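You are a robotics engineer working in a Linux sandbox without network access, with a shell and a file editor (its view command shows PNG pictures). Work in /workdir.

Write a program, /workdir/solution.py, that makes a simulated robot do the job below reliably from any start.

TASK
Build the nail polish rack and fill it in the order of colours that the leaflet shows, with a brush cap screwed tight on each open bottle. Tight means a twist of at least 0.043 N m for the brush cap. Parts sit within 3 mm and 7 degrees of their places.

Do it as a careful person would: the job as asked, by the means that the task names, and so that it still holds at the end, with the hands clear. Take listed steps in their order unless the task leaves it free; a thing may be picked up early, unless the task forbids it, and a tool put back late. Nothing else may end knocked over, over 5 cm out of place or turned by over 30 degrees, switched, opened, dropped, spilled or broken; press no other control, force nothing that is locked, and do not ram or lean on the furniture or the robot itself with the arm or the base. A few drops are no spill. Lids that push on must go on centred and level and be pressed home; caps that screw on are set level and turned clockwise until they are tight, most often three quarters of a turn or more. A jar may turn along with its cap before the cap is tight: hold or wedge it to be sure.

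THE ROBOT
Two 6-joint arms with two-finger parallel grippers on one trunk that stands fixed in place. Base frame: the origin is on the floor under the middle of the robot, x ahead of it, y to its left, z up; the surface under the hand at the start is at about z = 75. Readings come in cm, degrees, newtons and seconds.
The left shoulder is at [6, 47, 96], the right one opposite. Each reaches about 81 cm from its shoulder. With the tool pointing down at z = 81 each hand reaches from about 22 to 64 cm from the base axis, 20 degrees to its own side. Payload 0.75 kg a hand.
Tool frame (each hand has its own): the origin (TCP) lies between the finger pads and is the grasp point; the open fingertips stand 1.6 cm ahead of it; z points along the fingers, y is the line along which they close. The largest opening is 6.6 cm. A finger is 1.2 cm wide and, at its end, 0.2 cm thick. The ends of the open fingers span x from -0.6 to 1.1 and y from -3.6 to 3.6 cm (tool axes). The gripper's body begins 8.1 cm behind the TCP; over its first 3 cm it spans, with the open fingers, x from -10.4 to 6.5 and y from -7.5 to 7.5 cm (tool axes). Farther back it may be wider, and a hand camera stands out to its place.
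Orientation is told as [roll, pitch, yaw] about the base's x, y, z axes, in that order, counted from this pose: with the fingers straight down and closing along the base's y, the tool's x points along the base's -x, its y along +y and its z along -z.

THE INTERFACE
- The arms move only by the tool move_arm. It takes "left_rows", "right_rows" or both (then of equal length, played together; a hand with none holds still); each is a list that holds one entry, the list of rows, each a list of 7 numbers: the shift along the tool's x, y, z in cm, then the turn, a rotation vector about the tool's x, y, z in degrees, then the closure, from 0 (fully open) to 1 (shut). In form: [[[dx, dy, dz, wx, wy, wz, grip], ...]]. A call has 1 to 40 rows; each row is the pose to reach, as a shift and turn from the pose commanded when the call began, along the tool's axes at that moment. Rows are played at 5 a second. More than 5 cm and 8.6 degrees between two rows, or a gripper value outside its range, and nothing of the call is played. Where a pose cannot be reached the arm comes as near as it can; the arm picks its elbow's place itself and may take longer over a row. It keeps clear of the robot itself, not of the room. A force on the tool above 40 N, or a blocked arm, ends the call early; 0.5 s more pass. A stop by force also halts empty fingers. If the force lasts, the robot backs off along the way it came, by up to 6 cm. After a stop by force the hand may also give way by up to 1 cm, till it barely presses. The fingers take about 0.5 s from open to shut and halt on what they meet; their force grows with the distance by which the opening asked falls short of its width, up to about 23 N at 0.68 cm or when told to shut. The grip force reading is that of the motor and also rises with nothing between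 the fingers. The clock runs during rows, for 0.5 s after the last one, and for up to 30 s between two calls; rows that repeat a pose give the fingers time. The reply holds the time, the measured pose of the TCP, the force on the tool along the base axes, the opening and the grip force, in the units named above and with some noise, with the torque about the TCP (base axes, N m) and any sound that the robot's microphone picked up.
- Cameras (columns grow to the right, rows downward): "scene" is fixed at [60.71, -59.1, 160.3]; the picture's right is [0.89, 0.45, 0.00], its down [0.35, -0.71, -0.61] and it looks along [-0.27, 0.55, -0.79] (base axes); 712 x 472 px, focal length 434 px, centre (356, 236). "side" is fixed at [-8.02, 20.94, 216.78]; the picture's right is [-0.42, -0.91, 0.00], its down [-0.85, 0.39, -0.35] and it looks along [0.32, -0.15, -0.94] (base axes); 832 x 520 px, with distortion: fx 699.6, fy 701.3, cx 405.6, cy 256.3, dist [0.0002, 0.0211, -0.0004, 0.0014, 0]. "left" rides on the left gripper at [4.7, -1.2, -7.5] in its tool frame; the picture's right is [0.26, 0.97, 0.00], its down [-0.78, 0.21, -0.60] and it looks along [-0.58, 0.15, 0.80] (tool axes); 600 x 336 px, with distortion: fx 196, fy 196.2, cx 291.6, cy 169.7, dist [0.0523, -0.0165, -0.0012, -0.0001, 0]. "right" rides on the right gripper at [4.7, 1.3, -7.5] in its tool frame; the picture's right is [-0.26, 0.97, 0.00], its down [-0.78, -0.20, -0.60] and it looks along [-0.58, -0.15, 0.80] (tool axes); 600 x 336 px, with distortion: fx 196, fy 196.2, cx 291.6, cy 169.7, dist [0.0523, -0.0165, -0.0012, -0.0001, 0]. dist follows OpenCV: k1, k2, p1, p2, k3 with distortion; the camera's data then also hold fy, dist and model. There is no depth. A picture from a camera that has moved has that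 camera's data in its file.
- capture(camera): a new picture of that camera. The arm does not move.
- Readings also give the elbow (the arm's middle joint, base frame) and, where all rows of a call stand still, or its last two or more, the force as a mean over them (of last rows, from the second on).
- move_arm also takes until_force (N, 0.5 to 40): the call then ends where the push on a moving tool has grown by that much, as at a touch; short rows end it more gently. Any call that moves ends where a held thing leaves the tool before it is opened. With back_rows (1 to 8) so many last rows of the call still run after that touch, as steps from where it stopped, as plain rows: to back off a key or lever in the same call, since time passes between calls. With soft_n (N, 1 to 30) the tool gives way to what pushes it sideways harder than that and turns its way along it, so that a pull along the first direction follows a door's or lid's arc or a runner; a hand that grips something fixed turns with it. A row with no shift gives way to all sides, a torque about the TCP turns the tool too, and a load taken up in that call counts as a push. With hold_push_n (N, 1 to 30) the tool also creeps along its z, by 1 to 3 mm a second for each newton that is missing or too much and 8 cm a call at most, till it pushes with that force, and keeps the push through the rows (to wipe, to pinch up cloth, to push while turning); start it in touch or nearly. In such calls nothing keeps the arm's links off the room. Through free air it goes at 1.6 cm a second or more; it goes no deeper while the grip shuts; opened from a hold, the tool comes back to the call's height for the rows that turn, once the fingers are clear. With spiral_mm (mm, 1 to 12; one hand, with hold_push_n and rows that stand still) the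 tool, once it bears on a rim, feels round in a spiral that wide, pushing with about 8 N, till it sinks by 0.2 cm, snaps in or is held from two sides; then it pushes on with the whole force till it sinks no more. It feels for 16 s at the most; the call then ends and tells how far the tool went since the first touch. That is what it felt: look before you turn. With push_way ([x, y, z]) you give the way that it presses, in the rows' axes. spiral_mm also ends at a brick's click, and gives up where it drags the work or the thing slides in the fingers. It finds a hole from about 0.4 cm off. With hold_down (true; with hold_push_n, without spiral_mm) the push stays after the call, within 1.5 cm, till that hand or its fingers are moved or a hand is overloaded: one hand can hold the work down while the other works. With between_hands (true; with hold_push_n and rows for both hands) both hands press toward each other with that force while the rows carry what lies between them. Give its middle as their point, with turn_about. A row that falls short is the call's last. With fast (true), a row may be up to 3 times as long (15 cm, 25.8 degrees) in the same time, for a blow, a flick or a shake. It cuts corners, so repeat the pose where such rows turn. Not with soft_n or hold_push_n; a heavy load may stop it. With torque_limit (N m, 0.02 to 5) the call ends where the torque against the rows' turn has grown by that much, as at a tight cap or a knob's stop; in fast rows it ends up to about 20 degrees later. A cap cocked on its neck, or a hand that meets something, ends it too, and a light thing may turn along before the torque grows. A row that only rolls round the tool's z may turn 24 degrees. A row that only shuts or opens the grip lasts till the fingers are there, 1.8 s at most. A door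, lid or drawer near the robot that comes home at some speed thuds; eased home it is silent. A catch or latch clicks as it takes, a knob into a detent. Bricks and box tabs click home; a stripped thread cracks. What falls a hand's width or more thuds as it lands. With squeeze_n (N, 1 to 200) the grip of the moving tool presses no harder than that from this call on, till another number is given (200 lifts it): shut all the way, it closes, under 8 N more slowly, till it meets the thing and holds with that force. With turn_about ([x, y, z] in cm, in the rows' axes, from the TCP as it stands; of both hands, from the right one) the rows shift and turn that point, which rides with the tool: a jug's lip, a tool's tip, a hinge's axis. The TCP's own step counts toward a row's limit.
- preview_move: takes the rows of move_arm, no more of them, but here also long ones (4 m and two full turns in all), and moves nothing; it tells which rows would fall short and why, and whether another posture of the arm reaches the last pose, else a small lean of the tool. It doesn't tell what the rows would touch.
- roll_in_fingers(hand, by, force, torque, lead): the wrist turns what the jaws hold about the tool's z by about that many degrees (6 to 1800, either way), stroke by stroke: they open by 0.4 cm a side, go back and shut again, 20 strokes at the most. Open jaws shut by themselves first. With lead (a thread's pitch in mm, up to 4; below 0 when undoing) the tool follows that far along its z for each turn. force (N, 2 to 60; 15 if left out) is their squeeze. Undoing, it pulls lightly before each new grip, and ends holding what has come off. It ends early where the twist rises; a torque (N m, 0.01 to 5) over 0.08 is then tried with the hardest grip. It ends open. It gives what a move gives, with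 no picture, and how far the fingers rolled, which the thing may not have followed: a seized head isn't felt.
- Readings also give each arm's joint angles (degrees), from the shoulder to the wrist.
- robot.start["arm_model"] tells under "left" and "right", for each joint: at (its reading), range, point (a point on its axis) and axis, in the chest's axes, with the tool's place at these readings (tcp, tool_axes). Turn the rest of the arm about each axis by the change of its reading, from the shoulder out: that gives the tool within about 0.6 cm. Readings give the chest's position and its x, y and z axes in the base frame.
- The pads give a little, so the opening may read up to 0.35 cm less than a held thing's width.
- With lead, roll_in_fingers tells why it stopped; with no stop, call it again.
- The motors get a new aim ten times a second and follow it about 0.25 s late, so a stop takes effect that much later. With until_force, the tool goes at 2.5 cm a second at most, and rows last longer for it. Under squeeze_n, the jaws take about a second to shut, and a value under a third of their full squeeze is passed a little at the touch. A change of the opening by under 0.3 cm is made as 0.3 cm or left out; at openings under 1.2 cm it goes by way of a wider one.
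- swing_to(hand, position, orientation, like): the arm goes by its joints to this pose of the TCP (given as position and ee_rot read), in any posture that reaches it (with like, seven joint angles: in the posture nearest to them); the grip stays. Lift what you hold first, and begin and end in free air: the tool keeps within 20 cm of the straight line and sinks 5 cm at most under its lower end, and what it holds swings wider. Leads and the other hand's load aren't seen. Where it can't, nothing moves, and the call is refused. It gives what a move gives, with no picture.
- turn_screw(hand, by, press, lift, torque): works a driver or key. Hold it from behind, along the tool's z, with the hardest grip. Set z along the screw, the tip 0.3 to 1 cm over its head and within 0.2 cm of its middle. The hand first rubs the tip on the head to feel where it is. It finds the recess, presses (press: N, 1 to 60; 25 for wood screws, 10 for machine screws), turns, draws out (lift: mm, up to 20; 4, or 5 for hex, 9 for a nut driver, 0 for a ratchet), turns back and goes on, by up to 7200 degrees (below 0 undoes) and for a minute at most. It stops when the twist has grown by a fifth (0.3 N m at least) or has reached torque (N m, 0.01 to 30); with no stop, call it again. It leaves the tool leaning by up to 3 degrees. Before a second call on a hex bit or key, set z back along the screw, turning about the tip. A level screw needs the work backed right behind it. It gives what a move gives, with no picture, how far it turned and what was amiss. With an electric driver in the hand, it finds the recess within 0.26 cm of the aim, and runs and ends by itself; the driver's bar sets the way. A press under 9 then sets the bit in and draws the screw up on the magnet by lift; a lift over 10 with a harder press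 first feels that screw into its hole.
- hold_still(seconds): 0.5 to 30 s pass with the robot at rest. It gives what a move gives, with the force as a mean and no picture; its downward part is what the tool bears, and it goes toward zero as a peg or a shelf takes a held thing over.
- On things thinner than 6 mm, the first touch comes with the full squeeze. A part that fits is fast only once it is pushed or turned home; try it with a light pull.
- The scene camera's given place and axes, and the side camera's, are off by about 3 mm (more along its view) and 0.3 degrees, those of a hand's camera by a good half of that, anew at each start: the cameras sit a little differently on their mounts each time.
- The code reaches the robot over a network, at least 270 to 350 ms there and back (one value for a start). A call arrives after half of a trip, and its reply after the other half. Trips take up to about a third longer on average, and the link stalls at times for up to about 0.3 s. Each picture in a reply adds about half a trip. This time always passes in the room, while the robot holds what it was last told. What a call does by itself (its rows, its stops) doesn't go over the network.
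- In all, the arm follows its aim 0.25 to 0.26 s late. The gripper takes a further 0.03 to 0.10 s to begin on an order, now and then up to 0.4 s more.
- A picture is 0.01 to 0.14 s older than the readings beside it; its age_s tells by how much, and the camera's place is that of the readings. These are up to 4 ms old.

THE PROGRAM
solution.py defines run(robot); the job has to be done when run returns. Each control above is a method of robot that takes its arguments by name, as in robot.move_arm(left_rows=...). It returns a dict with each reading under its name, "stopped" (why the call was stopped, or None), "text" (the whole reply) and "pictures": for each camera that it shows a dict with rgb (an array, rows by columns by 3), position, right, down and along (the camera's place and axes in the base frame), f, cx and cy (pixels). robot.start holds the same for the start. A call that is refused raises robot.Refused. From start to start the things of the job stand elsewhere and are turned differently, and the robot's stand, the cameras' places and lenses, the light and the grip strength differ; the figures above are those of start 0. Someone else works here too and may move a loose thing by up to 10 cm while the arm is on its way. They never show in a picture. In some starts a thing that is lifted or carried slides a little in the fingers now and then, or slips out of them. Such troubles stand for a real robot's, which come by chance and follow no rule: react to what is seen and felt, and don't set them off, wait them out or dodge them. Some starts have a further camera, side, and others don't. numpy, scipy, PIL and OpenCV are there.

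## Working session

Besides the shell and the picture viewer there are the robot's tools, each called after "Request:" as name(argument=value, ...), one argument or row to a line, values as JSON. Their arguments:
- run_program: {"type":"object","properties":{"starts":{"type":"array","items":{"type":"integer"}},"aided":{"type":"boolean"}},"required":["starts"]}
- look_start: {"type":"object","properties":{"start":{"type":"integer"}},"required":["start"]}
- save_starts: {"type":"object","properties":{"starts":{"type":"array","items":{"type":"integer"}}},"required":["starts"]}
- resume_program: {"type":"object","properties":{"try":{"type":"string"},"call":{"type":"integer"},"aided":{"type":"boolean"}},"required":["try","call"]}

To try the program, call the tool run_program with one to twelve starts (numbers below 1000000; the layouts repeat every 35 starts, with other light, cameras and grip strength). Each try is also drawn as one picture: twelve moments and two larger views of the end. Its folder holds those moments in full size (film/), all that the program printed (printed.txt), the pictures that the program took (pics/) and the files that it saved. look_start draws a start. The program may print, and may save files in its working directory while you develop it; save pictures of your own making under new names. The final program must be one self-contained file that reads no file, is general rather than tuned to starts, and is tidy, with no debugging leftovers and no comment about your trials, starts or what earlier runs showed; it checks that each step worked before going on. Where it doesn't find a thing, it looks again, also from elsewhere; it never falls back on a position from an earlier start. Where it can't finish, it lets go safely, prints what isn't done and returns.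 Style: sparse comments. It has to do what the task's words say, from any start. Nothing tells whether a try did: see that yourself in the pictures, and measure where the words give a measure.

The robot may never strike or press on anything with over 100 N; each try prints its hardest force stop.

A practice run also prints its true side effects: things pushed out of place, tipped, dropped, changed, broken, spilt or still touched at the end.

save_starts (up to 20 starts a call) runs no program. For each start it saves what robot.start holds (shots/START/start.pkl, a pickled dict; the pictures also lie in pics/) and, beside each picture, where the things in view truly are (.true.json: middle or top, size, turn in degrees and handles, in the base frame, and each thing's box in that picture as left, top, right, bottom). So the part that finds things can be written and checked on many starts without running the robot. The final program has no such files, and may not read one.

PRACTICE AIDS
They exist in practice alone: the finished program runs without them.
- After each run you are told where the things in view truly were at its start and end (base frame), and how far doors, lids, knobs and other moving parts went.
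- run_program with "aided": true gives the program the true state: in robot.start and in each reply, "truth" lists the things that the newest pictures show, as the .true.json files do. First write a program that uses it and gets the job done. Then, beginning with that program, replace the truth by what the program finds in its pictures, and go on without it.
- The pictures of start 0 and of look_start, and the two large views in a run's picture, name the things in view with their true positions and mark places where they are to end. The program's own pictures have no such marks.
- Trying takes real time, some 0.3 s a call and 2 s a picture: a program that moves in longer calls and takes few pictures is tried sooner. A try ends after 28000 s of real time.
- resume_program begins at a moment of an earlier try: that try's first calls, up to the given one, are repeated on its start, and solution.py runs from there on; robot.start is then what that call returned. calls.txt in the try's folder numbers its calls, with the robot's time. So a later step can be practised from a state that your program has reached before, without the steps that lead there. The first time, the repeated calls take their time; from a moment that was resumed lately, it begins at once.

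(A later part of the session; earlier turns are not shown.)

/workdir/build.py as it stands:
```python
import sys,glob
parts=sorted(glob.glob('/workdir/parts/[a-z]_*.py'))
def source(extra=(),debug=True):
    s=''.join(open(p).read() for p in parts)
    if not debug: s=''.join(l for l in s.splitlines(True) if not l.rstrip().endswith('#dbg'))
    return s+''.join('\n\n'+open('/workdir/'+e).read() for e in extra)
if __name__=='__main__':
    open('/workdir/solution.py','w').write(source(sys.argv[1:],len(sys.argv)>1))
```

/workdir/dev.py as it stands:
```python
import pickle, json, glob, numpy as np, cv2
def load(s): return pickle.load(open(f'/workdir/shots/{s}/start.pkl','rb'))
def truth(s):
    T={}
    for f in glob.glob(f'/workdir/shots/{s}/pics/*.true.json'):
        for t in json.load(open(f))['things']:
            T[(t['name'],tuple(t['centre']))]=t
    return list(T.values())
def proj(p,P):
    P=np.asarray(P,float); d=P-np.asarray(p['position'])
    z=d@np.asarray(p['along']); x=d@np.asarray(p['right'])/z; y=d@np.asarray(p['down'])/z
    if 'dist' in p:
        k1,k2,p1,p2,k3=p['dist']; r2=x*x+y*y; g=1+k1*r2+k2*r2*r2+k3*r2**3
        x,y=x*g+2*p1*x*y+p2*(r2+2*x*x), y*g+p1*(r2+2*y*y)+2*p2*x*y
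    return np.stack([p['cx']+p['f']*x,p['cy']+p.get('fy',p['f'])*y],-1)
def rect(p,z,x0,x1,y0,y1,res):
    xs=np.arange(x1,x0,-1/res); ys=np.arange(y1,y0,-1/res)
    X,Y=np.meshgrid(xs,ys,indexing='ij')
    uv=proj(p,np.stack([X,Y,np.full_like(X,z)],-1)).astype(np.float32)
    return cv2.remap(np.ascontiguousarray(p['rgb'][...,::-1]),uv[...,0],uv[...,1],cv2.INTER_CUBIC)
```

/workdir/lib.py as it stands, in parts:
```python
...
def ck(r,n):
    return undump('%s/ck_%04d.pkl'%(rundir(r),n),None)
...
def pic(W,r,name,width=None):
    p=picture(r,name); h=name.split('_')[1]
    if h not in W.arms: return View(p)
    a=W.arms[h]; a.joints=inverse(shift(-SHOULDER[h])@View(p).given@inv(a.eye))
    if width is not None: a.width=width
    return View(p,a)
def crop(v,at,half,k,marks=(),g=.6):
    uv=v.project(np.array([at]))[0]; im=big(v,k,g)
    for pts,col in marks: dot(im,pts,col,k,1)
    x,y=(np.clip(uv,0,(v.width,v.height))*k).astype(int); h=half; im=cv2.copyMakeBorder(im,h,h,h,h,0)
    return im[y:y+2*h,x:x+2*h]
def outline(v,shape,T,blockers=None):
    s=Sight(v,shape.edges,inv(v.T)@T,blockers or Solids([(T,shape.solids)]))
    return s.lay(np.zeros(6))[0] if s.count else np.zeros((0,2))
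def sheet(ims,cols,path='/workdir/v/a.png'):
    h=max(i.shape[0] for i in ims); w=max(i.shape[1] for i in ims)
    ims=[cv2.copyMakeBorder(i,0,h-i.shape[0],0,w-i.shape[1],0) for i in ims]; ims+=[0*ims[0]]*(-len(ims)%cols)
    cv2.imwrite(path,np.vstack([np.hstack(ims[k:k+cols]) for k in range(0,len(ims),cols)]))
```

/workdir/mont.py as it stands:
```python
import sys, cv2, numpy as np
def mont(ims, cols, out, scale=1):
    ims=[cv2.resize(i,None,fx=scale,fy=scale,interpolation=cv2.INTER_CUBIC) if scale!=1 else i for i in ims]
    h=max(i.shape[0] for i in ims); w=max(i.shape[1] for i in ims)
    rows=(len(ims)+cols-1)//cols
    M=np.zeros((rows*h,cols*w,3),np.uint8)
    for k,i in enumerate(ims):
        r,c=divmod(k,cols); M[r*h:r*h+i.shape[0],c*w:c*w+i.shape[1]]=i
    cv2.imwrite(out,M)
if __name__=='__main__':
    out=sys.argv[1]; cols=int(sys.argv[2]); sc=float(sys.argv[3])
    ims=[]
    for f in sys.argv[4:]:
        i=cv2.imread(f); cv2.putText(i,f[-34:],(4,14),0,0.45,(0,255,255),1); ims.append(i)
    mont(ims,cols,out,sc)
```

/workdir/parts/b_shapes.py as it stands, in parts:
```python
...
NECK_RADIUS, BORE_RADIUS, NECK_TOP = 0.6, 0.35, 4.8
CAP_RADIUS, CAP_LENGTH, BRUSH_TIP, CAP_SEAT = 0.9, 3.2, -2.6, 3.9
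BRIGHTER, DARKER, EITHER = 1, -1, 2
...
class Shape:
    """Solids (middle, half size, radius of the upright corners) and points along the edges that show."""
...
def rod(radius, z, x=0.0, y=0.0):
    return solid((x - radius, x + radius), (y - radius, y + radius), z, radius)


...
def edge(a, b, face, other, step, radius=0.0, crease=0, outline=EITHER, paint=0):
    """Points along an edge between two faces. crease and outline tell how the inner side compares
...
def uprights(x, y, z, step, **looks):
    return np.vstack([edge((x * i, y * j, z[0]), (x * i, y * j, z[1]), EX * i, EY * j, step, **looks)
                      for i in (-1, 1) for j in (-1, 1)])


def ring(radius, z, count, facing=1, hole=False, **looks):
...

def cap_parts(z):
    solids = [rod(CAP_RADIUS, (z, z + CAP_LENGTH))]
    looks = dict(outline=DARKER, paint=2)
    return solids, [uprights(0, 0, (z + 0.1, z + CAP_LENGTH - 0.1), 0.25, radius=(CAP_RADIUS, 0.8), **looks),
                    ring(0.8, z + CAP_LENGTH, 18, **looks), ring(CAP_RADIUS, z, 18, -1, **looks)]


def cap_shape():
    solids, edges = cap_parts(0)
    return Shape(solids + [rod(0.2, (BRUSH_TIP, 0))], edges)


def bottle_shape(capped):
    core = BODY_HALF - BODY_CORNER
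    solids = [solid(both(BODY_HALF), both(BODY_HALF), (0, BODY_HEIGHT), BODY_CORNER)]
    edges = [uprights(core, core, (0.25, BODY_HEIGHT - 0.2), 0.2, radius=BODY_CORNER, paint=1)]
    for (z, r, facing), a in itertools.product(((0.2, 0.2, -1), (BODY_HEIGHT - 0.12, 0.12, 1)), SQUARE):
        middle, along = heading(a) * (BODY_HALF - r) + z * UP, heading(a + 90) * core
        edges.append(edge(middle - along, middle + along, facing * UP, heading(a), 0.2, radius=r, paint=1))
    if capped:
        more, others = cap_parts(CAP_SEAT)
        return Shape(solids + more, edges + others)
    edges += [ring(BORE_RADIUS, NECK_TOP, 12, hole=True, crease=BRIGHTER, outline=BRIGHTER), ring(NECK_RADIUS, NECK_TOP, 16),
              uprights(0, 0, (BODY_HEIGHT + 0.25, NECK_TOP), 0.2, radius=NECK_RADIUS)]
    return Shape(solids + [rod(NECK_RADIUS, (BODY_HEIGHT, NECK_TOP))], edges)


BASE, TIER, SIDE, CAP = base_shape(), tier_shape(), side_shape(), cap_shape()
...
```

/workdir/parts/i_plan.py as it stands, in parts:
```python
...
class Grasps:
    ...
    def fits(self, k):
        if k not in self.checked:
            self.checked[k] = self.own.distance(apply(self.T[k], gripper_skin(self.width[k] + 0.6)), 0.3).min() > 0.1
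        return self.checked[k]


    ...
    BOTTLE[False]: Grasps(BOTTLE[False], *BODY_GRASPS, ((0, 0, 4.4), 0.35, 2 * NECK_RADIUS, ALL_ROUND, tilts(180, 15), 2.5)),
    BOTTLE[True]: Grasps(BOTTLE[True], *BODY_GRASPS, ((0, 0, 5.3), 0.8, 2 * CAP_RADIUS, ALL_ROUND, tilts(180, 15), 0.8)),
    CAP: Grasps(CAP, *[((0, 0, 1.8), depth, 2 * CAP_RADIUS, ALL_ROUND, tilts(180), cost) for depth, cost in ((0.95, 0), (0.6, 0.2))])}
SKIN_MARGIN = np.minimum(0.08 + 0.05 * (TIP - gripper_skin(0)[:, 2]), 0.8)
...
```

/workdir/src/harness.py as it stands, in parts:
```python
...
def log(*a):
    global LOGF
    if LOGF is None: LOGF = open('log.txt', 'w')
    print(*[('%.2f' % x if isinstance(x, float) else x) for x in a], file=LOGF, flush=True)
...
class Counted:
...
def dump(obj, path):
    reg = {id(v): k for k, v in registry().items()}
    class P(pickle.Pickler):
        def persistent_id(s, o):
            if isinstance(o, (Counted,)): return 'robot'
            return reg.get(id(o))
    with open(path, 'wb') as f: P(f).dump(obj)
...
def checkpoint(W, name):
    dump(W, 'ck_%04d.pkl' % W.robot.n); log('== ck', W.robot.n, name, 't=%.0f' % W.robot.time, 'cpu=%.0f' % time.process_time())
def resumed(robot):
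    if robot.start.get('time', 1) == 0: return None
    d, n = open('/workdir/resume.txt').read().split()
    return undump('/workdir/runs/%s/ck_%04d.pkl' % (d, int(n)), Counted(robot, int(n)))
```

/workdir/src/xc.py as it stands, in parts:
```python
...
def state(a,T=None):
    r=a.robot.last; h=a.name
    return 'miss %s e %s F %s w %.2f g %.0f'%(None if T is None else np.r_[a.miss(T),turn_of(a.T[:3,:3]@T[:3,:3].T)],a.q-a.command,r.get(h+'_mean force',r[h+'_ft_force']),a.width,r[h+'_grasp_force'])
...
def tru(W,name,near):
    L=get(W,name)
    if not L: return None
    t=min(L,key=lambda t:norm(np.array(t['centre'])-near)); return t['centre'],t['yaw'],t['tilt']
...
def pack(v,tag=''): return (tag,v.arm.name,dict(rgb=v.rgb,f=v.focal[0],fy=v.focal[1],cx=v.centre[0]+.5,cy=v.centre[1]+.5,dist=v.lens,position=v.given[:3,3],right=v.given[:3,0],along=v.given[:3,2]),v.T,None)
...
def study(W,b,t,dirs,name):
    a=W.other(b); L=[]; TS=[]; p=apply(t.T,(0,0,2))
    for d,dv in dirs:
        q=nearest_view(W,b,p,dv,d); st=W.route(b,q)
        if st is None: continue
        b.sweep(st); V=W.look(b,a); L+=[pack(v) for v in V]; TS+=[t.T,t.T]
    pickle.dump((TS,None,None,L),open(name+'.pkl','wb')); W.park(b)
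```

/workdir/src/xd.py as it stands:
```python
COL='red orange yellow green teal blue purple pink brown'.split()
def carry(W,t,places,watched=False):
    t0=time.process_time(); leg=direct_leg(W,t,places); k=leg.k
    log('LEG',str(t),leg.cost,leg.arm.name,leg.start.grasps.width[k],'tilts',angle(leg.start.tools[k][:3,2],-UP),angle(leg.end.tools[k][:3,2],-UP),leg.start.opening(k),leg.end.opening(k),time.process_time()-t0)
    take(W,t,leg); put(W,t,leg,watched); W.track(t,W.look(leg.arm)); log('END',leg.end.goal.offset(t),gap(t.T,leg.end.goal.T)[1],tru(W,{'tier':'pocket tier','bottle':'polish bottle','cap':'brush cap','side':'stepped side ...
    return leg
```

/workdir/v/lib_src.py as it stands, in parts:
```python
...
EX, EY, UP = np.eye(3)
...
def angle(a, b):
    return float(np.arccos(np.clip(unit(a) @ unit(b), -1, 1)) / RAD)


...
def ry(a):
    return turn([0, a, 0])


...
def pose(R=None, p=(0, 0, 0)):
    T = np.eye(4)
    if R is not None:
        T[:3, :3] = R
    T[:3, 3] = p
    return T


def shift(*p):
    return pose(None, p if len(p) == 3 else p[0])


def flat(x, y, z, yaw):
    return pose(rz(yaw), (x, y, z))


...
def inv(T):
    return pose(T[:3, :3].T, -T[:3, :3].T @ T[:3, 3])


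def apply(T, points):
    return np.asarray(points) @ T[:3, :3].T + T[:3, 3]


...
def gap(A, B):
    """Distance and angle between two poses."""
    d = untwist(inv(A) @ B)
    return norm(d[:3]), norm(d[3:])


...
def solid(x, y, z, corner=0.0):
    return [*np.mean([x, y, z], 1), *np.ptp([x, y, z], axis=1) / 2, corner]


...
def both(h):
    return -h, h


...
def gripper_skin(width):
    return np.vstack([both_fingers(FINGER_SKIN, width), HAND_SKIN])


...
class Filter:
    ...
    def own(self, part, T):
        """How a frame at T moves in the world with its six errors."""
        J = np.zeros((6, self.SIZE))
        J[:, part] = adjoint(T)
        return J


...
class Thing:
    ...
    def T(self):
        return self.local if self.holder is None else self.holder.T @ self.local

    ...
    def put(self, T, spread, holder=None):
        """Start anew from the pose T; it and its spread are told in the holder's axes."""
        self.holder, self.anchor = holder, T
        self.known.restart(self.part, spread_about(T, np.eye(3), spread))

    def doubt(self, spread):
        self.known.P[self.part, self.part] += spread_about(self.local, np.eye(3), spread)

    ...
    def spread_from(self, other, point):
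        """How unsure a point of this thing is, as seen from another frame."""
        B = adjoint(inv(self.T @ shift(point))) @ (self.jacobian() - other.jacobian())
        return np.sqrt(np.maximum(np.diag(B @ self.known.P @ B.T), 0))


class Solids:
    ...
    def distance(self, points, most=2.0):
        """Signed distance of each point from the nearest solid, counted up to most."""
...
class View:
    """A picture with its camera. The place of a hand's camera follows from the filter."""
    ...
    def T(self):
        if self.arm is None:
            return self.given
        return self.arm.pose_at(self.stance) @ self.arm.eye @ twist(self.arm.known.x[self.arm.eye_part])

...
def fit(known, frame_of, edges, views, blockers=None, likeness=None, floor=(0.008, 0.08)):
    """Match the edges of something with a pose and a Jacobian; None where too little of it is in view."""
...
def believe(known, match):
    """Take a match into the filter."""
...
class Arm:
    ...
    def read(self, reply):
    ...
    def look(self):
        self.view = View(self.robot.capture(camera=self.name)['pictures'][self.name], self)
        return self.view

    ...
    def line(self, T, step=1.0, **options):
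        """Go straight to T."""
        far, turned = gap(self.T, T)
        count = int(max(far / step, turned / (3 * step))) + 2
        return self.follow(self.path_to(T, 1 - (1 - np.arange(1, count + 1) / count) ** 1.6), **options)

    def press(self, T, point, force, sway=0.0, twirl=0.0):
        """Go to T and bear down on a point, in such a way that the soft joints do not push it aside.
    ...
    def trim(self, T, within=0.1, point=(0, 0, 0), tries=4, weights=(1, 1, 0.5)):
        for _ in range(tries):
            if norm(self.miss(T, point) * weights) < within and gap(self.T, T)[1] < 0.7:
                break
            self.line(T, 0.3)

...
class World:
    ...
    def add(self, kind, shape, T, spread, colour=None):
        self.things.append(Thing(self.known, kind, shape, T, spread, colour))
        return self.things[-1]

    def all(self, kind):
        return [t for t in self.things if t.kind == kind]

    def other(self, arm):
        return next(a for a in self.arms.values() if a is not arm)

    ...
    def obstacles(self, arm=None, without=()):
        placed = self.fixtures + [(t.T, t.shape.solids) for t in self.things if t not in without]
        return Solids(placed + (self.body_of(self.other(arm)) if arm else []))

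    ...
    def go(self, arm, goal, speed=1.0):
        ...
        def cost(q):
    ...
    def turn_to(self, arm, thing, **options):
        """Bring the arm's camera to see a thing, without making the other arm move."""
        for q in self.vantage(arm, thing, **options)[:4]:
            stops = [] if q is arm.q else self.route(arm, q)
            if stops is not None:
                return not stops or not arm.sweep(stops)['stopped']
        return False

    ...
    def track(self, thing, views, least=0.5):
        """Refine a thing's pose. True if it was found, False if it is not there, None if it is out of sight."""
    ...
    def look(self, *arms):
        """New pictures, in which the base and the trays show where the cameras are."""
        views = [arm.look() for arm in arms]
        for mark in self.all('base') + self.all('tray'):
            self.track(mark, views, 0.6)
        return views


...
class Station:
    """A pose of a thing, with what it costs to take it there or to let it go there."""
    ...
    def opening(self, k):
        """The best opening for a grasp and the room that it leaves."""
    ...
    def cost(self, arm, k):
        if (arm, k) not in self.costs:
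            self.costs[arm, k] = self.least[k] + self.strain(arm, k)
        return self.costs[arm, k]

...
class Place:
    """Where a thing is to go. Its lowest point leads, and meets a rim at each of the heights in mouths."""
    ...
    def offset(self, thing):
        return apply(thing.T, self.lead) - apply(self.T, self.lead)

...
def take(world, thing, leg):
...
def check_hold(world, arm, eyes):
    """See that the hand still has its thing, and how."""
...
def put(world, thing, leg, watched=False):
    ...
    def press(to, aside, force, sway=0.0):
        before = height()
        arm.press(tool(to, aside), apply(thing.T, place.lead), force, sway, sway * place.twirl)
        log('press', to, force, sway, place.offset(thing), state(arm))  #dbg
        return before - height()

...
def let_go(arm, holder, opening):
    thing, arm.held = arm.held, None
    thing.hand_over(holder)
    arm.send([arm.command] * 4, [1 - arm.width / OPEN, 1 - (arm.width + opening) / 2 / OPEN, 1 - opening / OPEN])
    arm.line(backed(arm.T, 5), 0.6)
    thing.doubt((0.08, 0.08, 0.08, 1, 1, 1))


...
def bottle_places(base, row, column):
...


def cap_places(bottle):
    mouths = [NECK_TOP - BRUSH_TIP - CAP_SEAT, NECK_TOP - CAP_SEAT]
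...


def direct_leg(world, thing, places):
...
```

View /workdir/v/a.png

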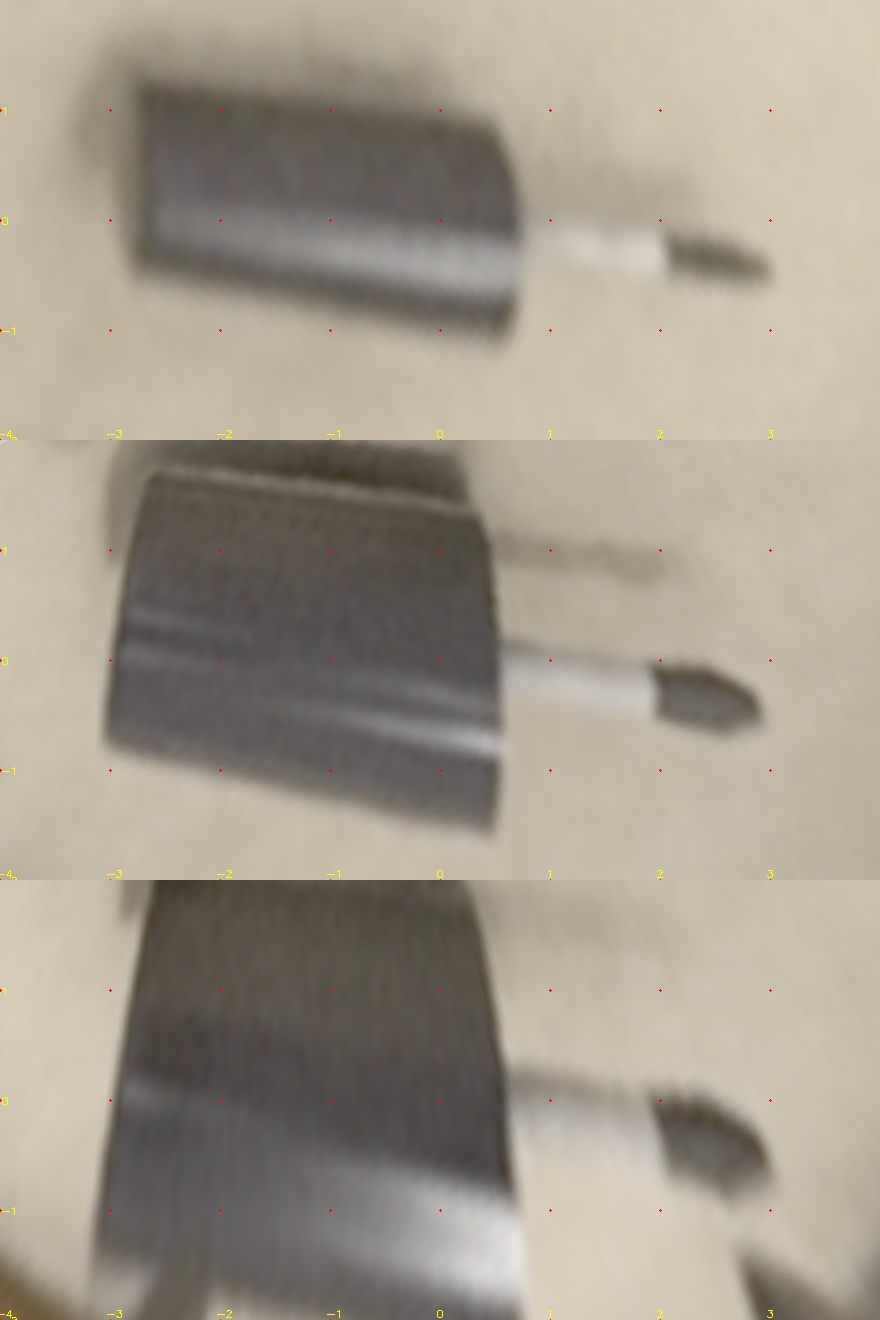

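```bash
cd /workdir && python3 - <<'E'
s=open('parts/b_shapes.py').read()
a=s.index('def cap_parts'); b=s.index('def bottle_shape')
s=s[:a]+'''def cap_parts(z):
    top, looks = z + CAP_LENGTH, dict(outline=DARKER, paint=2)
    wall = edge((0, 0, z), (0, 0, top), EX, EX, 0.12, radius=(CAP_RADIUS, CAP_TOP_RADIUS), **looks)
    return [rod(CAP_RADIUS, (z, top))], [both_sides(wall), ring(CAP_TOP_RADIUS, top, 18, **looks), ring(CAP_RADIUS, z, 18, -1, **looks)]


def cap_shape():
    solids, edges = cap_parts(0)
    brush = edge((0, 0, BRUSH_TIP + 0.1), (0, 0, BRUSH_TIP + 0.95), EX, EX, 0.12, radius=(0.12, 0.17), outline=DARKER)
    return Shape(solids + [rod(0.17, (BRUSH_TIP, 0))], edges + [both_sides(brush)])


'''+s[b:]
s=s.replace("wall = edge((0, 0, z), (0, 0, top), EX, EX, 0.12, radius=(CAP_RADIUS, CAP_TOP_RADIUS), **looks)","wall = uprights(0, 0, (z, top), 0.16, radius=(CAP_RADIUS, CAP_TOP_RADIUS), **looks)").replace("both_sides(wall)","wall")
s=s.replace("brush = edge((0, 0, BRUSH_TIP + 0.1), (0, 0, BRUSH_TIP + 0.95), EX, EX, 0.12, radius=(0.12, 0.17), outline=DARKER)","brush = uprights(0, 0, (BRUSH_TIP, BRUSH_TIP + 1), 0.13, radius=(0.12, 0.18), outline=DARKER)").replace("both_sides(brush)","brush")
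s=s.replace('CAP_RADIUS, CAP_LENGTH, BRUSH_TIP, CAP_SEAT = 0.9, 3.2, -2.6, 3.9','CAP_RADIUS, CAP_TOP_RADIUS, CAP_LENGTH, BRUSH_TIP, CAP_SEAT = 0.9, 0.78, 3.4, -2.4, 3.7')
open('parts/b_shapes.py','w').write(s)
s=open('parts/i_plan.py').read().replace("((0, 0, 1.8), depth, 2 * CAP_RADIUS","((0, 0, 1.8), depth, 1.7").replace("((0, 0, 5.3), 0.8, 2 * CAP_RADIUS","((0, 0, 5.3), 0.8, 1.7")
s=s.replace("self.own.distance(apply(self.T[k], gripper_skin(self.width[k] + 0.6)), 0.3).min() > 0.1","self.own.distance(apply(self.T[k], gripper_skin(self.width[k] + 0.7)), 0.3).min() > 0.1")
open('parts/i_plan.py','w').write(s)
E
cat > v/c1.py <<'E'
from lib import *
W=ck('020',326); ims=[]
cap=W.add('cap',CAP,flat(57.3,-4.9,75.9,28)@pose(ry(-92))@shift(0,0,-.5),(.15,.15,.05,1,1,3))
for n in('378_right','383_left','385_left'):
    v=pic(W,'020',n,3.6); W.track(W.base,[v]); [W.track(t,[v]) for t in W.all('tray')]
    m=fit(W.known,cap,CAP.edges,[v],W.blockers); print(m.support,m.surprise,m.total); believe(W.known,m); print(cap.at,cap.T[:3,2])
    ims.append(crop(v,cap.at,300,6,[(outline(v,CAP,cap.T),(0,255,0))]))
sheet(ims,2)
E
python3 v/c1.py
```

```text
0.9071213475516215 0.42665020834424333 60.005713980393324
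[57.67 -4.67 75.91] [-0.87 -0.48 -0.03]
0.9197641329811642 10.551966627585903 66.75477572910115
[57.79 -4.71 75.81] [-0.87 -0.49 -0.04]
0.7966900699247469 7.924570288873347 59.02318689283066
[57.78 -4.72 75.81] [-0.88 -0.48 -0.03]
```

View /workdir/v/a.png

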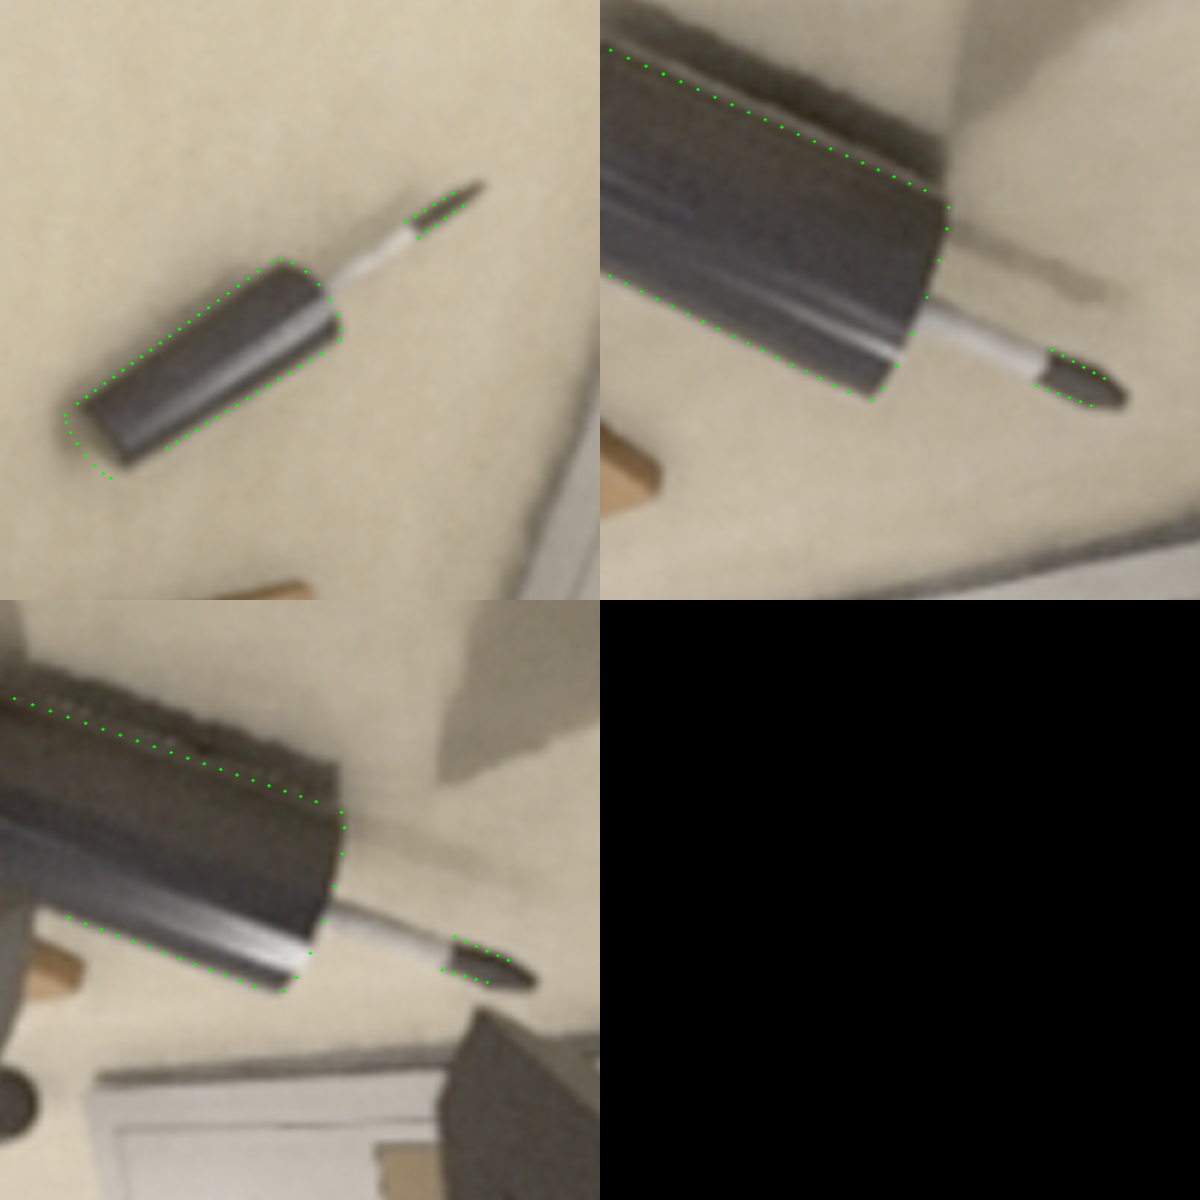

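```bash
cd /workdir && cat > src/x5.py <<'E'
def run(robot):
    W=resumed(robot); a=W.arms['left']; b=W.arms['right']; base=W.base; by=lambda c:[t for t in W.things if t.colour==c][0]
    cap=W.add('cap',CAP,flat(57.78,-4.72,75.85,28.6)@pose(ry(-92)),(.15,.15,.05,1,1,3)); W.cap=cap
    for c in('purple','pink','brown'):
        t=by(c); t.put(min([p.local for p in bottle_places(base,1,('purple','pink','brown').index(c)-1)],key=lambda L:gap(L,t.local)[1]),(.1,.1,.05,.5,.5,1),base)
    leg=direct_leg(W,cap,cap_places(by('pink'))); k=leg.k
    log('LEG',leg.cost,leg.arm.name,'tilts',angle(leg.start.tools[k][:3,2],-UP),angle(leg.end.tools[k][:3,2],-UP),leg.start.opening(k),leg.end.opening(k))
    take(W,cap,leg); c=leg.arm; W.go(c,shift(np.array([34,0,97])-leg.end.T[:3,3])@leg.end.tools[k])
    study(W,W.other(c),cap,((11,(0,1,0)),(11,(1,.6,.1)),(11,(-1,.6,.1)),(11,(0,-1,0))),'cap'); W.leg=(c.name,k,leg.end.goal.local,leg.end.opening(k)); checkpoint(W,'cap held')
E
echo "020_start0 326" > resume.txt; python3 build.py src/harness.py src/xc.py src/xd.py src/x5.py
```

```text
(no output)
```

Request:
resume_program(
  try="020_start0",
  call=326,
  aided=true,
)

```text
start 0: the program crashed; ended at 621 s after 0 calls; force stops 0; side effects: none; picture: runs/021_start0/film.png
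truly, at the start (base frame, cm): polish rack base middle [45.8, 4.4, 75.7], turned -94.0 degrees; stepped side middle [36.7, 26.3, 80.1], turned -89.0 degrees; stepped side middle [51.9, 26.5, 80.1], turned -89.0 degrees; pocket tier middle [32.2, 46.2, 76.4], turned -100.0 degrees; pocket tier middle [43.6, 41.4, 76.4], turned -89.0 degrees; pocket tier middle [61.9, 42.1, 76.3], turned 9.0 degrees; polish bottle middle [64.7, -28.7, 76.3], turned -128.0 degrees; polish bottle middle [32.4, -16.6, 79.1], turned -138.0 degrees; polish bottle middle [29.7, -27.0, 79.1], turned -17.0 degrees; polish bottle middle [48.7, -10.7, 79.1], turned 122.0 degrees; polish bottle middle [39.3, -14.2, 78.0], turned 162.0 degrees; polish bottle middle [34.9, -34.3, 79.1], turned 93.0 degrees; polish bottle middle [42.3, -38.0, 78.0], turned 32.0 degrees; polish bottle middle [51.6, -26.6, 78.0], turned -70.0 degrees; polish bottle middle [44.8, -23.2, 78.0], turned -4.0 degrees; brush cap middle [57.3, -4.9, 75.9], turned 126.0 degrees
truly, at the end (base frame, cm): polish rack base middle [34.4, 3.7, 75.7], turned -89.0 degrees; stepped side middle [35.4, 12.0, 79.9], turned -89.0 degrees; stepped side middle [35.8, -4.4, 79.9], turned -89.0 degrees; pocket tier middle [31.0, 3.6, 78.5], turned -89.0 degrees; pocket tier middle [35.6, 3.7, 81.1], turned -89.0 degrees; pocket tier middle [40.3, 3.8, 83.7], turned -89.0 degrees; polish bottle middle [64.7, -28.7, 76.3], turned -128.0 degrees; polish bottle middle [32.4, -16.6, 79.1], turned -138.0 degrees; polish bottle middle [29.7, -27.0, 79.1], turned -17.0 degrees; polish bottle middle [48.7, -10.7, 79.1], turned 122.0 degrees; polish bottle middle [39.3, -14.2, 78.0], turned 162.0 degrees; polish bottle middle [34.9, -34.3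, 79.1], turned 93.0 degrees; polish bottle middle [40.2, 8.6, 85.7], turned 1.0 degrees; polish bottle middle [40.2, 3.9, 85.7], turned 91.0 degrees; polish bottle middle [40.3, -1.0, 85.7], turned 2.0 degrees; brush cap middle [57.3, -4.9, 75.9], turned 126.0 degrees
Traceback (most recent call last):
  File "solution.py", line 1714, in run
    log('LEG',leg.cost,leg.arm.name,'tilts',angle(leg.start.tools[k][:3,2],-UP),angle(leg.end.tools[k][:3,2],-UP),leg.start.opening(k),leg.end.opening(k))
                       ^^^^^^^^^^^^
AttributeError: 'NoneType' object has no attribute 'name'
```

```bash
cd /workdir && ./lg 021 | grep -v -E "tray|base b" | tail -40
```

```text
grep: /workdir/runs/021_start0/log.txt: No such file or directory
```

```bash
cd /workdir && cat > v/c2.py <<'E'
from lib import *
W=ck('020',326); base=W.base; by=lambda c:[t for t in W.things if t.colour==c][0]
cap=W.add('cap',CAP,flat(57.78,-4.72,75.85,28.6)@pose(ry(-92)),(.15,.15,.05,1,1,3)); W.cap=cap
print([(str(t),t.at) for t in W.things]); print([(T[:3,3],s) for T,s in W.fixtures])
for drop in ([],[by('green')]):
    for t in drop: W.things.remove(t)
    for c in('purple','pink','brown'):
        leg=direct_leg(W,cap,cap_places(by(c))); print(c,leg.cost,leg.arm and leg.arm.name)
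solids = W.obstacles(without=[cap]); st=Station(W,cap,cap.T,solids,True,.5); G=st.grasps
for a in W.arms.values():
    ok=[(round(angle(G.T[k][:3,2],-UP)),round(st.cost(a,k),1)) for k in range(len(G.T)) if st.least[k]<9 and st.cost(a,k)<99]
    print(a.name,sorted(ok)[:12],len(ok))
E
python3 v/c2.py
```

```text
[('base', array([34.41,  3.66, 75.78])), ('tier', array([30.91,  3.56, 78.53])), ('tier', array([35.61,  3.69, 81.13])), ('tier', array([40.31,  3.81, 83.73])), ('side', array([35.39, 11.88, 79.93])), ('side', array([35.83, -4.51, 79.93])), ('tray', array([44.13, 37.44, 75.6 ])), ('tray', array([ 44.53, -24.54,  75.59])), ('red bottle', array([ 66.89, -25.9 ,  76.3 ])), ('orange bottle', array([ 32.4 , -16.6 ,  75.55])), ('yellow bottle', array([ 29.7 , -27.  ,  75.55])), ('green bottle', array([ 48.7 , -10.7 ,  75.55])), ('teal bottle', array([ 39.3, -14.2,  75.6])), ('blue bottle', array([ 34.9 , -34.3 ,  75.55])), ('purple bottle', array([40.49,  8.41, 83.27])), ('pink bottle', array([40.49,  3.91, 83.25])), ('brown bottle', array([40.38, -1.2 , 83.23])), ('cap', array([57.78, -4.72, 75.85]))]
[(array([0., 0., 0.]), array([[ 77.5,   0. ,  65. ,  62.5, 120. ,  10. ,   0. ],
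       [-11. ,   0. ,  76.6,  29. ,  62. ,   6.6,   0. ]])), (array([62.8,  4.4, 75. ]), array([[10.,  0., 14., 10., 24., 14.,  0.]]))]
purple inf None
pink inf None
brown inf None
purple 4.815732450009808 right
pink 4.939694188819187 right
brown 4.861108857350061 right
left [] 0
right [(45, np.float64(4.2)), (53, np.float64(3.0)), (60, np.float64(2.5)), (60, np.float64(2.7)), (68, np.float64(2.7))] 5
```

```bash
cd /workdir && cat > src/x5.py <<'E'
def run(robot):
    W=resumed(robot); a=W.arms['left']; b=W.arms['right']; base=W.base; by=lambda c:[t for t in W.things if t.colour==c][0]
    W.fixtures.append((shift(57,-53,75),np.array([solid(both(12),both(11),(0,11))])))
    cap=W.add('cap',CAP,flat(57.78,-4.72,75.85,28.6)@pose(ry(-92)),(.15,.15,.05,1,1,3)); W.cap=cap
    for c in('purple','pink','brown'):
        t=by(c); t.put(min([p.local for p in bottle_places(base,1,('purple','pink','brown').index(c)-1)],key=lambda L:gap(L,t.local)[1]),(.1,.1,.05,.5,.5,1),base)
    for c,k in(('green',-1),('teal',0),('blue',1)):
        carry(W,by(c),bottle_places(base,0,k)); checkpoint(W,c)
    leg=direct_leg(W,cap,cap_places(by('pink'))); k=leg.k
    log('LEG',leg.cost,leg.arm.name,'tilts',angle(leg.start.tools[k][:3,2],-UP),angle(leg.end.tools[k][:3,2],-UP),leg.start.opening(k),leg.end.opening(k))
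    take(W,cap,leg); c=leg.arm; W.go(c,shift(np.array([34,0,99])-leg.end.T[:3,3])@leg.end.tools[k])
    study(W,W.other(c),cap,((11,(0,1,0)),(11,(1,.6,.1)),(11,(-1,.6,.1))),'cap'); W.leg=(c.name,k,leg.end.goal.local,leg.end.opening(k)); checkpoint(W,'cap held')
E
python3 build.py src/harness.py src/xc.py src/xd.py src/x5.py
```

```text
(no output)
```

Request:
resume_program(
  try="020_start0",
  call=326,
  aided=true,
)

```text
start 0: the program ran to its end; ended at 886 s after 120 calls; force stops 0; side effects: rack cap is still touched; picture: runs/022_start0/film.png
truly, at the start (base frame, cm): polish rack base middle [45.8, 4.4, 75.7], turned -94.0 degrees; stepped side middle [36.7, 26.3, 80.1], turned -89.0 degrees; stepped side middle [51.9, 26.5, 80.1], turned -89.0 degrees; pocket tier middle [32.2, 46.2, 76.4], turned -100.0 degrees; pocket tier middle [43.6, 41.4, 76.4], turned -89.0 degrees; pocket tier middle [61.9, 42.1, 76.3], turned 9.0 degrees; polish bottle middle [64.7, -28.7, 76.3], turned -128.0 degrees; polish bottle middle [32.4, -16.6, 79.1], turned -138.0 degrees; polish bottle middle [29.7, -27.0, 79.1], turned -17.0 degrees; polish bottle middle [48.7, -10.7, 79.1], turned 122.0 degrees; polish bottle middle [39.3, -14.2, 78.0], turned 162.0 degrees; polish bottle middle [34.9, -34.3, 79.1], turned 93.0 degrees; polish bottle middle [42.3, -38.0, 78.0], turned 32.0 degrees; polish bottle middle [51.6, -26.6, 78.0], turned -70.0 degrees; polish bottle middle [44.8, -23.2, 78.0], turned -4.0 degrees; brush cap middle [57.3, -4.9, 75.9], turned 126.0 degrees
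truly, at the end (base frame, cm): polish rack base middle [34.4, 3.7, 75.7], turned -89.0 degrees; stepped side middle [35.4, 12.0, 79.9], turned -89.0 degrees; stepped side middle [35.9, -4.4, 79.9], turned -88.0 degrees; pocket tier middle [31.0, 3.7, 78.5], turned -88.0 degrees; pocket tier middle [35.7, 3.7, 81.1], turned -88.0 degrees; pocket tier middle [40.3, 3.9, 83.7], turned -88.0 degrees; polish bottle middle [64.7, -28.7, 76.3], turned -128.0 degrees; polish bottle middle [32.4, -16.6, 79.1], turned -138.0 degrees; polish bottle middle [29.7, -27.0, 79.1], turned -17.0 degrees; polish bottle middle [35.6, 8.5, 84.2], turned 92.0 degrees; polish bottle middle [35.6, 3.7, 83.1], turned 2.0 degrees; polish bottle middle [35.8, -1.1, 84.2], turned -89.0 degrees; polish bottle middle [40.2, 8.6, 85.7], turned 1.0 degrees; polish bottle middle [40.2, 3.9, 85.7], turned 92.0 degrees; polish bottle middle [40.4, -1.0, 85.7], turned 2.0 degrees; brush cap middle [34.2, 0.2, 99.1], turned -55.0 degrees
```

```bash
cd /workdir && ./lg 022 | grep -v -E "tray|base b" | tail -90
```

```text
LEG green bottle 1.14 right 1.70 tilts 15.00 15.01 (0.599, 3.5) (0.599, 2.9) .45
 green bottle b1.9 n89 s0.90 x2 
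 green bottle b1.0 n101 s0.84 x0 
at grasp [.03 .02 .03] F [1.8, 1.5, 4.0] w 3.54 g 0
 green bottle b2.5 n67 s0.85 x3 
in hand [.08 . -.15 -.17 -.73 .57] [.02 .02 .04 .34 .39 .76] 1.67
 green bottle b0.6 n66 s0.75 x0 
 green bottle b0.6 n66 s0.74 x2 
hover [.32 .02 2.76] [.04 .04 .06 .3 .37 .5 ]
== ck 341 hover t=654 cpu=1
near [-.03 -. 1.27]
press .70 0 .00 [.08 .1 .94] F [13.4, 25.3, -.2] w 1.67 g 21
press .74 1.50 .20 [-.06 -.01 .64] F [10.5, 22.2, -1.6] w 1.67 g 22
press .24 1.00 .00 [-.12 -.02 .02] F [11.2, 22.3, 5.2] w 1.67 g 21
 green bottle b1.7 n44 s0.75 x0 
sunk [.05 -.01 -.03] .18 -.03
 green bottle b1.8 n69 s0.60 x1 
END [.08 -.06 -.04] .45 ([35.4, 8.5, 84.2], 92.0, 0)
== ck 352 green t=675 cpu=2
LEG teal bottle 1.50 right 2.70 tilts 37.50 37.51 (0.599, 4.5) (0.328, 3.400) .72
 teal bottle b1.8 n67 s1.00 x2 
 teal bottle b1.1 n57 s0.95 x0 
at grasp [.09 .01 -.01] F [3.8, 2.7, -2.0] w 4.45 g 0
 teal bottle b3.9 n46 s0.87 x1 
in hand [.02 .03 .1 .73 .2 .18] [.02 .02 .05 .34 .27 .55] 2.62
 teal bottle b1.0 n43 s0.84 x1 
 teal bottle b1.0 n42 s0.86 x0 
hover [.13 . 2.05] [.03 .03 .05 .28 .22 .38]
== ck 367 hover t=710 cpu=3
near [.04 .03 1.44]
press .70 0 .00 [.12 .1 1.08] F [1.3, 5.1, 6.5] w 2.62 g 22
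press .88 1.50 .20 [-.03 .16 1.06] F [-1.6, -9.8, 5.3] w 2.62 g 22
press .86 2.50 .20 [-.07 .2 1.05] F [-.1, -5.0, 8.6] w 2.62 g 22
 teal bottle b2.7 n42 s0.81 x0 
sunk [.08 .33 1.11] 1.05 1.13
 teal bottle b1.0 n101 s0.85 x2 
hover [.26 .17 2.35] [.02 .03 .03 .25 .19 .37]
== ck 378 hover t=734 cpu=4
near [-.03 -.05 1.35]
press .70 0 .00 [.01 .18 1. ] F [-5.1, -14.6, 3.1] w 2.62 g 22
press .80 1.50 .20 [-.22 -.11 .54] F [.5, .8, -.8] w 2.62 g 23
press .14 1.00 .00 [-.29 -.14 -.04] F [2.0, 3.8, 4.2] w 2.62 g 22
 teal bottle b2.9 n69 s0.82 x2 
sunk [-.22 .08 -.03] 1.01 -.01
 teal bottle b1.6 n49 s0.80 x6 
END [-.37 .03 -.01] 2.45 ([35.5, 3.9, 83.1], 1.0, 0)
== ck 389 teal t=755 cpu=4
LEG blue bottle .10 right 2.70 tilts .00 .01 (0.599, 4.5) (0.488, 3.900) .14
 blue bottle b2.0 n87 s0.88 x2 
 blue bottle b1.2 n105 s0.81 x2 
at grasp [.01 .07 -.05] F [.4, .9, 4.6] w 4.52 g 0
 blue bottle b3.5 n61 s0.85 x3 
in hand [-.03 -.02 -.09 .36 .58 .2 ] [.02 .02 .03 .34 .21 .8 ] 2.58
 blue bottle b0.8 n61 s0.78 x4 
 blue bottle b0.8 n60 s0.66 x0 
hover [.28 .2 2.47] [.03 .03 .04 .36 .16 .59]
== ck 403 hover t=787 cpu=4
near [.01 -.05 1.31]
press .70 0 .00 [.08 .14 .96] F [-8.4, -11.4, 3.8] w 2.58 g 23
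press .76 1.50 .20 [.12 .08 .93] F [1.2, 1.6, 9.0] w 2.58 g 23
press .73 2.50 .20 [.09 .05 .95] F [-8.9, -12.9, 5.5] w 2.58 g 24
 blue bottle b2.2 n60 s0.84 x2 
sunk [.25 .24 .89] 1.61 .93
 blue bottle b0.8 n89 s0.70 x10 
hover [.34 .23 2.31] [.03 .03 .04 .32 .16 .56]
== ck 412 hover t=804 cpu=5
near [-. .02 1.63]
press .70 0 .00 [-.1 .08 .81] F [1.0, 2.5, 6.0] w 2.58 g 24
press .61 1.50 .20 [-.08 -.09 .12] F [4.3, 5.7, 3.4] w 2.58 g 23
press -.15 1.00 .00 [-.15 -.15 -.23] F [11.5, 18.9, -2.8] w 2.58 g 23
 blue bottle b2.4 n52 s0.73 x1 
sunk [-.02 .03 -.24] .60 -.23
 blue bottle b1.9 n76 s0.68 x3 
END [. -.06 -.23] .64 ([35.8, -1.1, 84.2], -89.0, 0)
== ck 423 blue t=825 cpu=5
LEG 4.91 right tilts 32.00 60.00 (-.06, 3.5) (0.599, 2.9)
 cap b2.5 n64 s0.97 x2 
 cap b1.1 n66 s1.00 x6 
at grasp [-. .01 .23] F [2.1, 3.6, 9.5] w 3.54 g 1
 cap b2.4 n39 s0.82 x4 
in hand [-.33 -.08 .19 -.07 .6 1.38] [.05 .01 .02 .33 1.58 1.38] 1.67
view 9.00 14 [. 1. .] 0 [-32.51 26.11 98.91 -92.68 77.51 59.9 ]
view 13.99 14 [.87 .5 . ] 180 [-32.13 39.63 77.12 -86.04 91.08 -140.53]
view 13.99 14 [-.87 .5 . ] 0 [-84.37 15.66 103.25 83.45 60.13 -58.49]
== ck 446 cap held t=886 cpu=7
```

```bash
cd /workdir && cat > v/c3.py <<'E'
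from lib import *
TS,_,_,L=pickle.load(open('runs/022_start0/cap.pkl','rb'))
ims=[]
for T,(tag,h,p,Tv,_) in zip(TS,L):
    v=View(p); v.given=Tv
    ims.append(crop(v,apply(T,(0,0,.5)),210,4,[(outline(v,CAP,T),(0,255,0))]))
sheet(ims[0::2]+ims[1::2],3)
E
python3 v/c3.py
```

```text
(no output)
```

View /workdir/v/a.png

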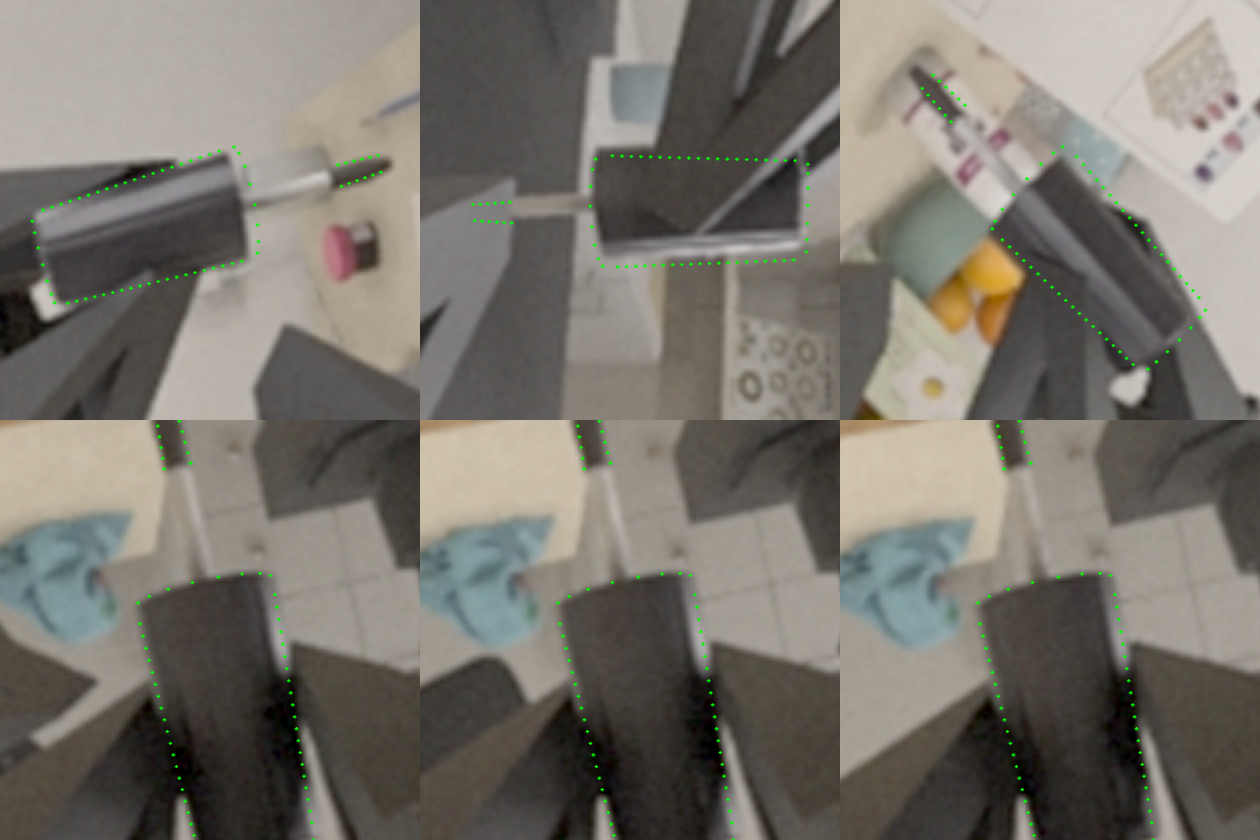

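```bash
cd /workdir && cat > src/x5.py <<'E'
def run(robot):
    W=resumed(robot); base=W.base; by=lambda c:[t for t in W.things if t.colour==c][0]; cap=W.cap
    h,k,L,op=W.leg; a=W.arms[h]; b=W.other(a); bot=by('pink'); place=Place(bot,L,(0,0,BRUSH_TIP))
    tool=lambda z:shift(0,0,z)@place.T@inv(cap.local)
    W.go(a,tool(5.5)); check_hold(W,a,[a])
    a.line(tool(4.3),.5); bot.doubt((.1,.1,.05,1,1,1))
    W.turn_to(b,cap,unlike=[a.view.T[:3,3]],distances=(13,17,22)); P=[]
    def obs(tag):
        cap.doubt((0.03, 0.005, 0.03, 0.1, 0.6, 0.1)); V=W.look(a,b); W.track(bot,V); W.track(cap,V); P.extend((tag,v.arm.name,pack(v)[2],v.T,(cap.T,bot.T)) for v in V)
        log(tag,place.offset(cap),'tilt',angle(cap.T[:3,2],UP),cap.spread_from(bot,(0,0,BRUSH_TIP)),state(a),tru(W,'brush cap',cap.at)); pickle.dump(P,open('P.pkl','wb'))
    obs('hover'); lead=lambda:apply(cap.local,(0,0,BRUSH_TIP))
    a.line(tool(3.8),.4); a.trim(tool(3.8),.08,lead(),weights=(1,1,.3)); obs('near'); checkpoint(W,'near')
    a.line(tool(2.6),.3,free=False); obs('brush in')
    a.line(tool(1.4),.3); a.trim(tool(1.4),.08,apply(cap.local,(0,0,0)),weights=(1,1,.3)); obs('mouth'); checkpoint(W,'mouth')
    for z,f in((.8,0),(.5,1),(.2,1),(0,2)):
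        a.press(tool(z),cap.at,f); obs('press %.1f'%z)
    checkpoint(W,'pressed')
    let_go(a,bot,op[1]); obs('free'); checkpoint(W,'free')
E
echo "022_start0 446" > resume.txt; python3 build.py src/harness.py src/xc.py src/xd.py src/x5.py
```

```text
(no output)
```

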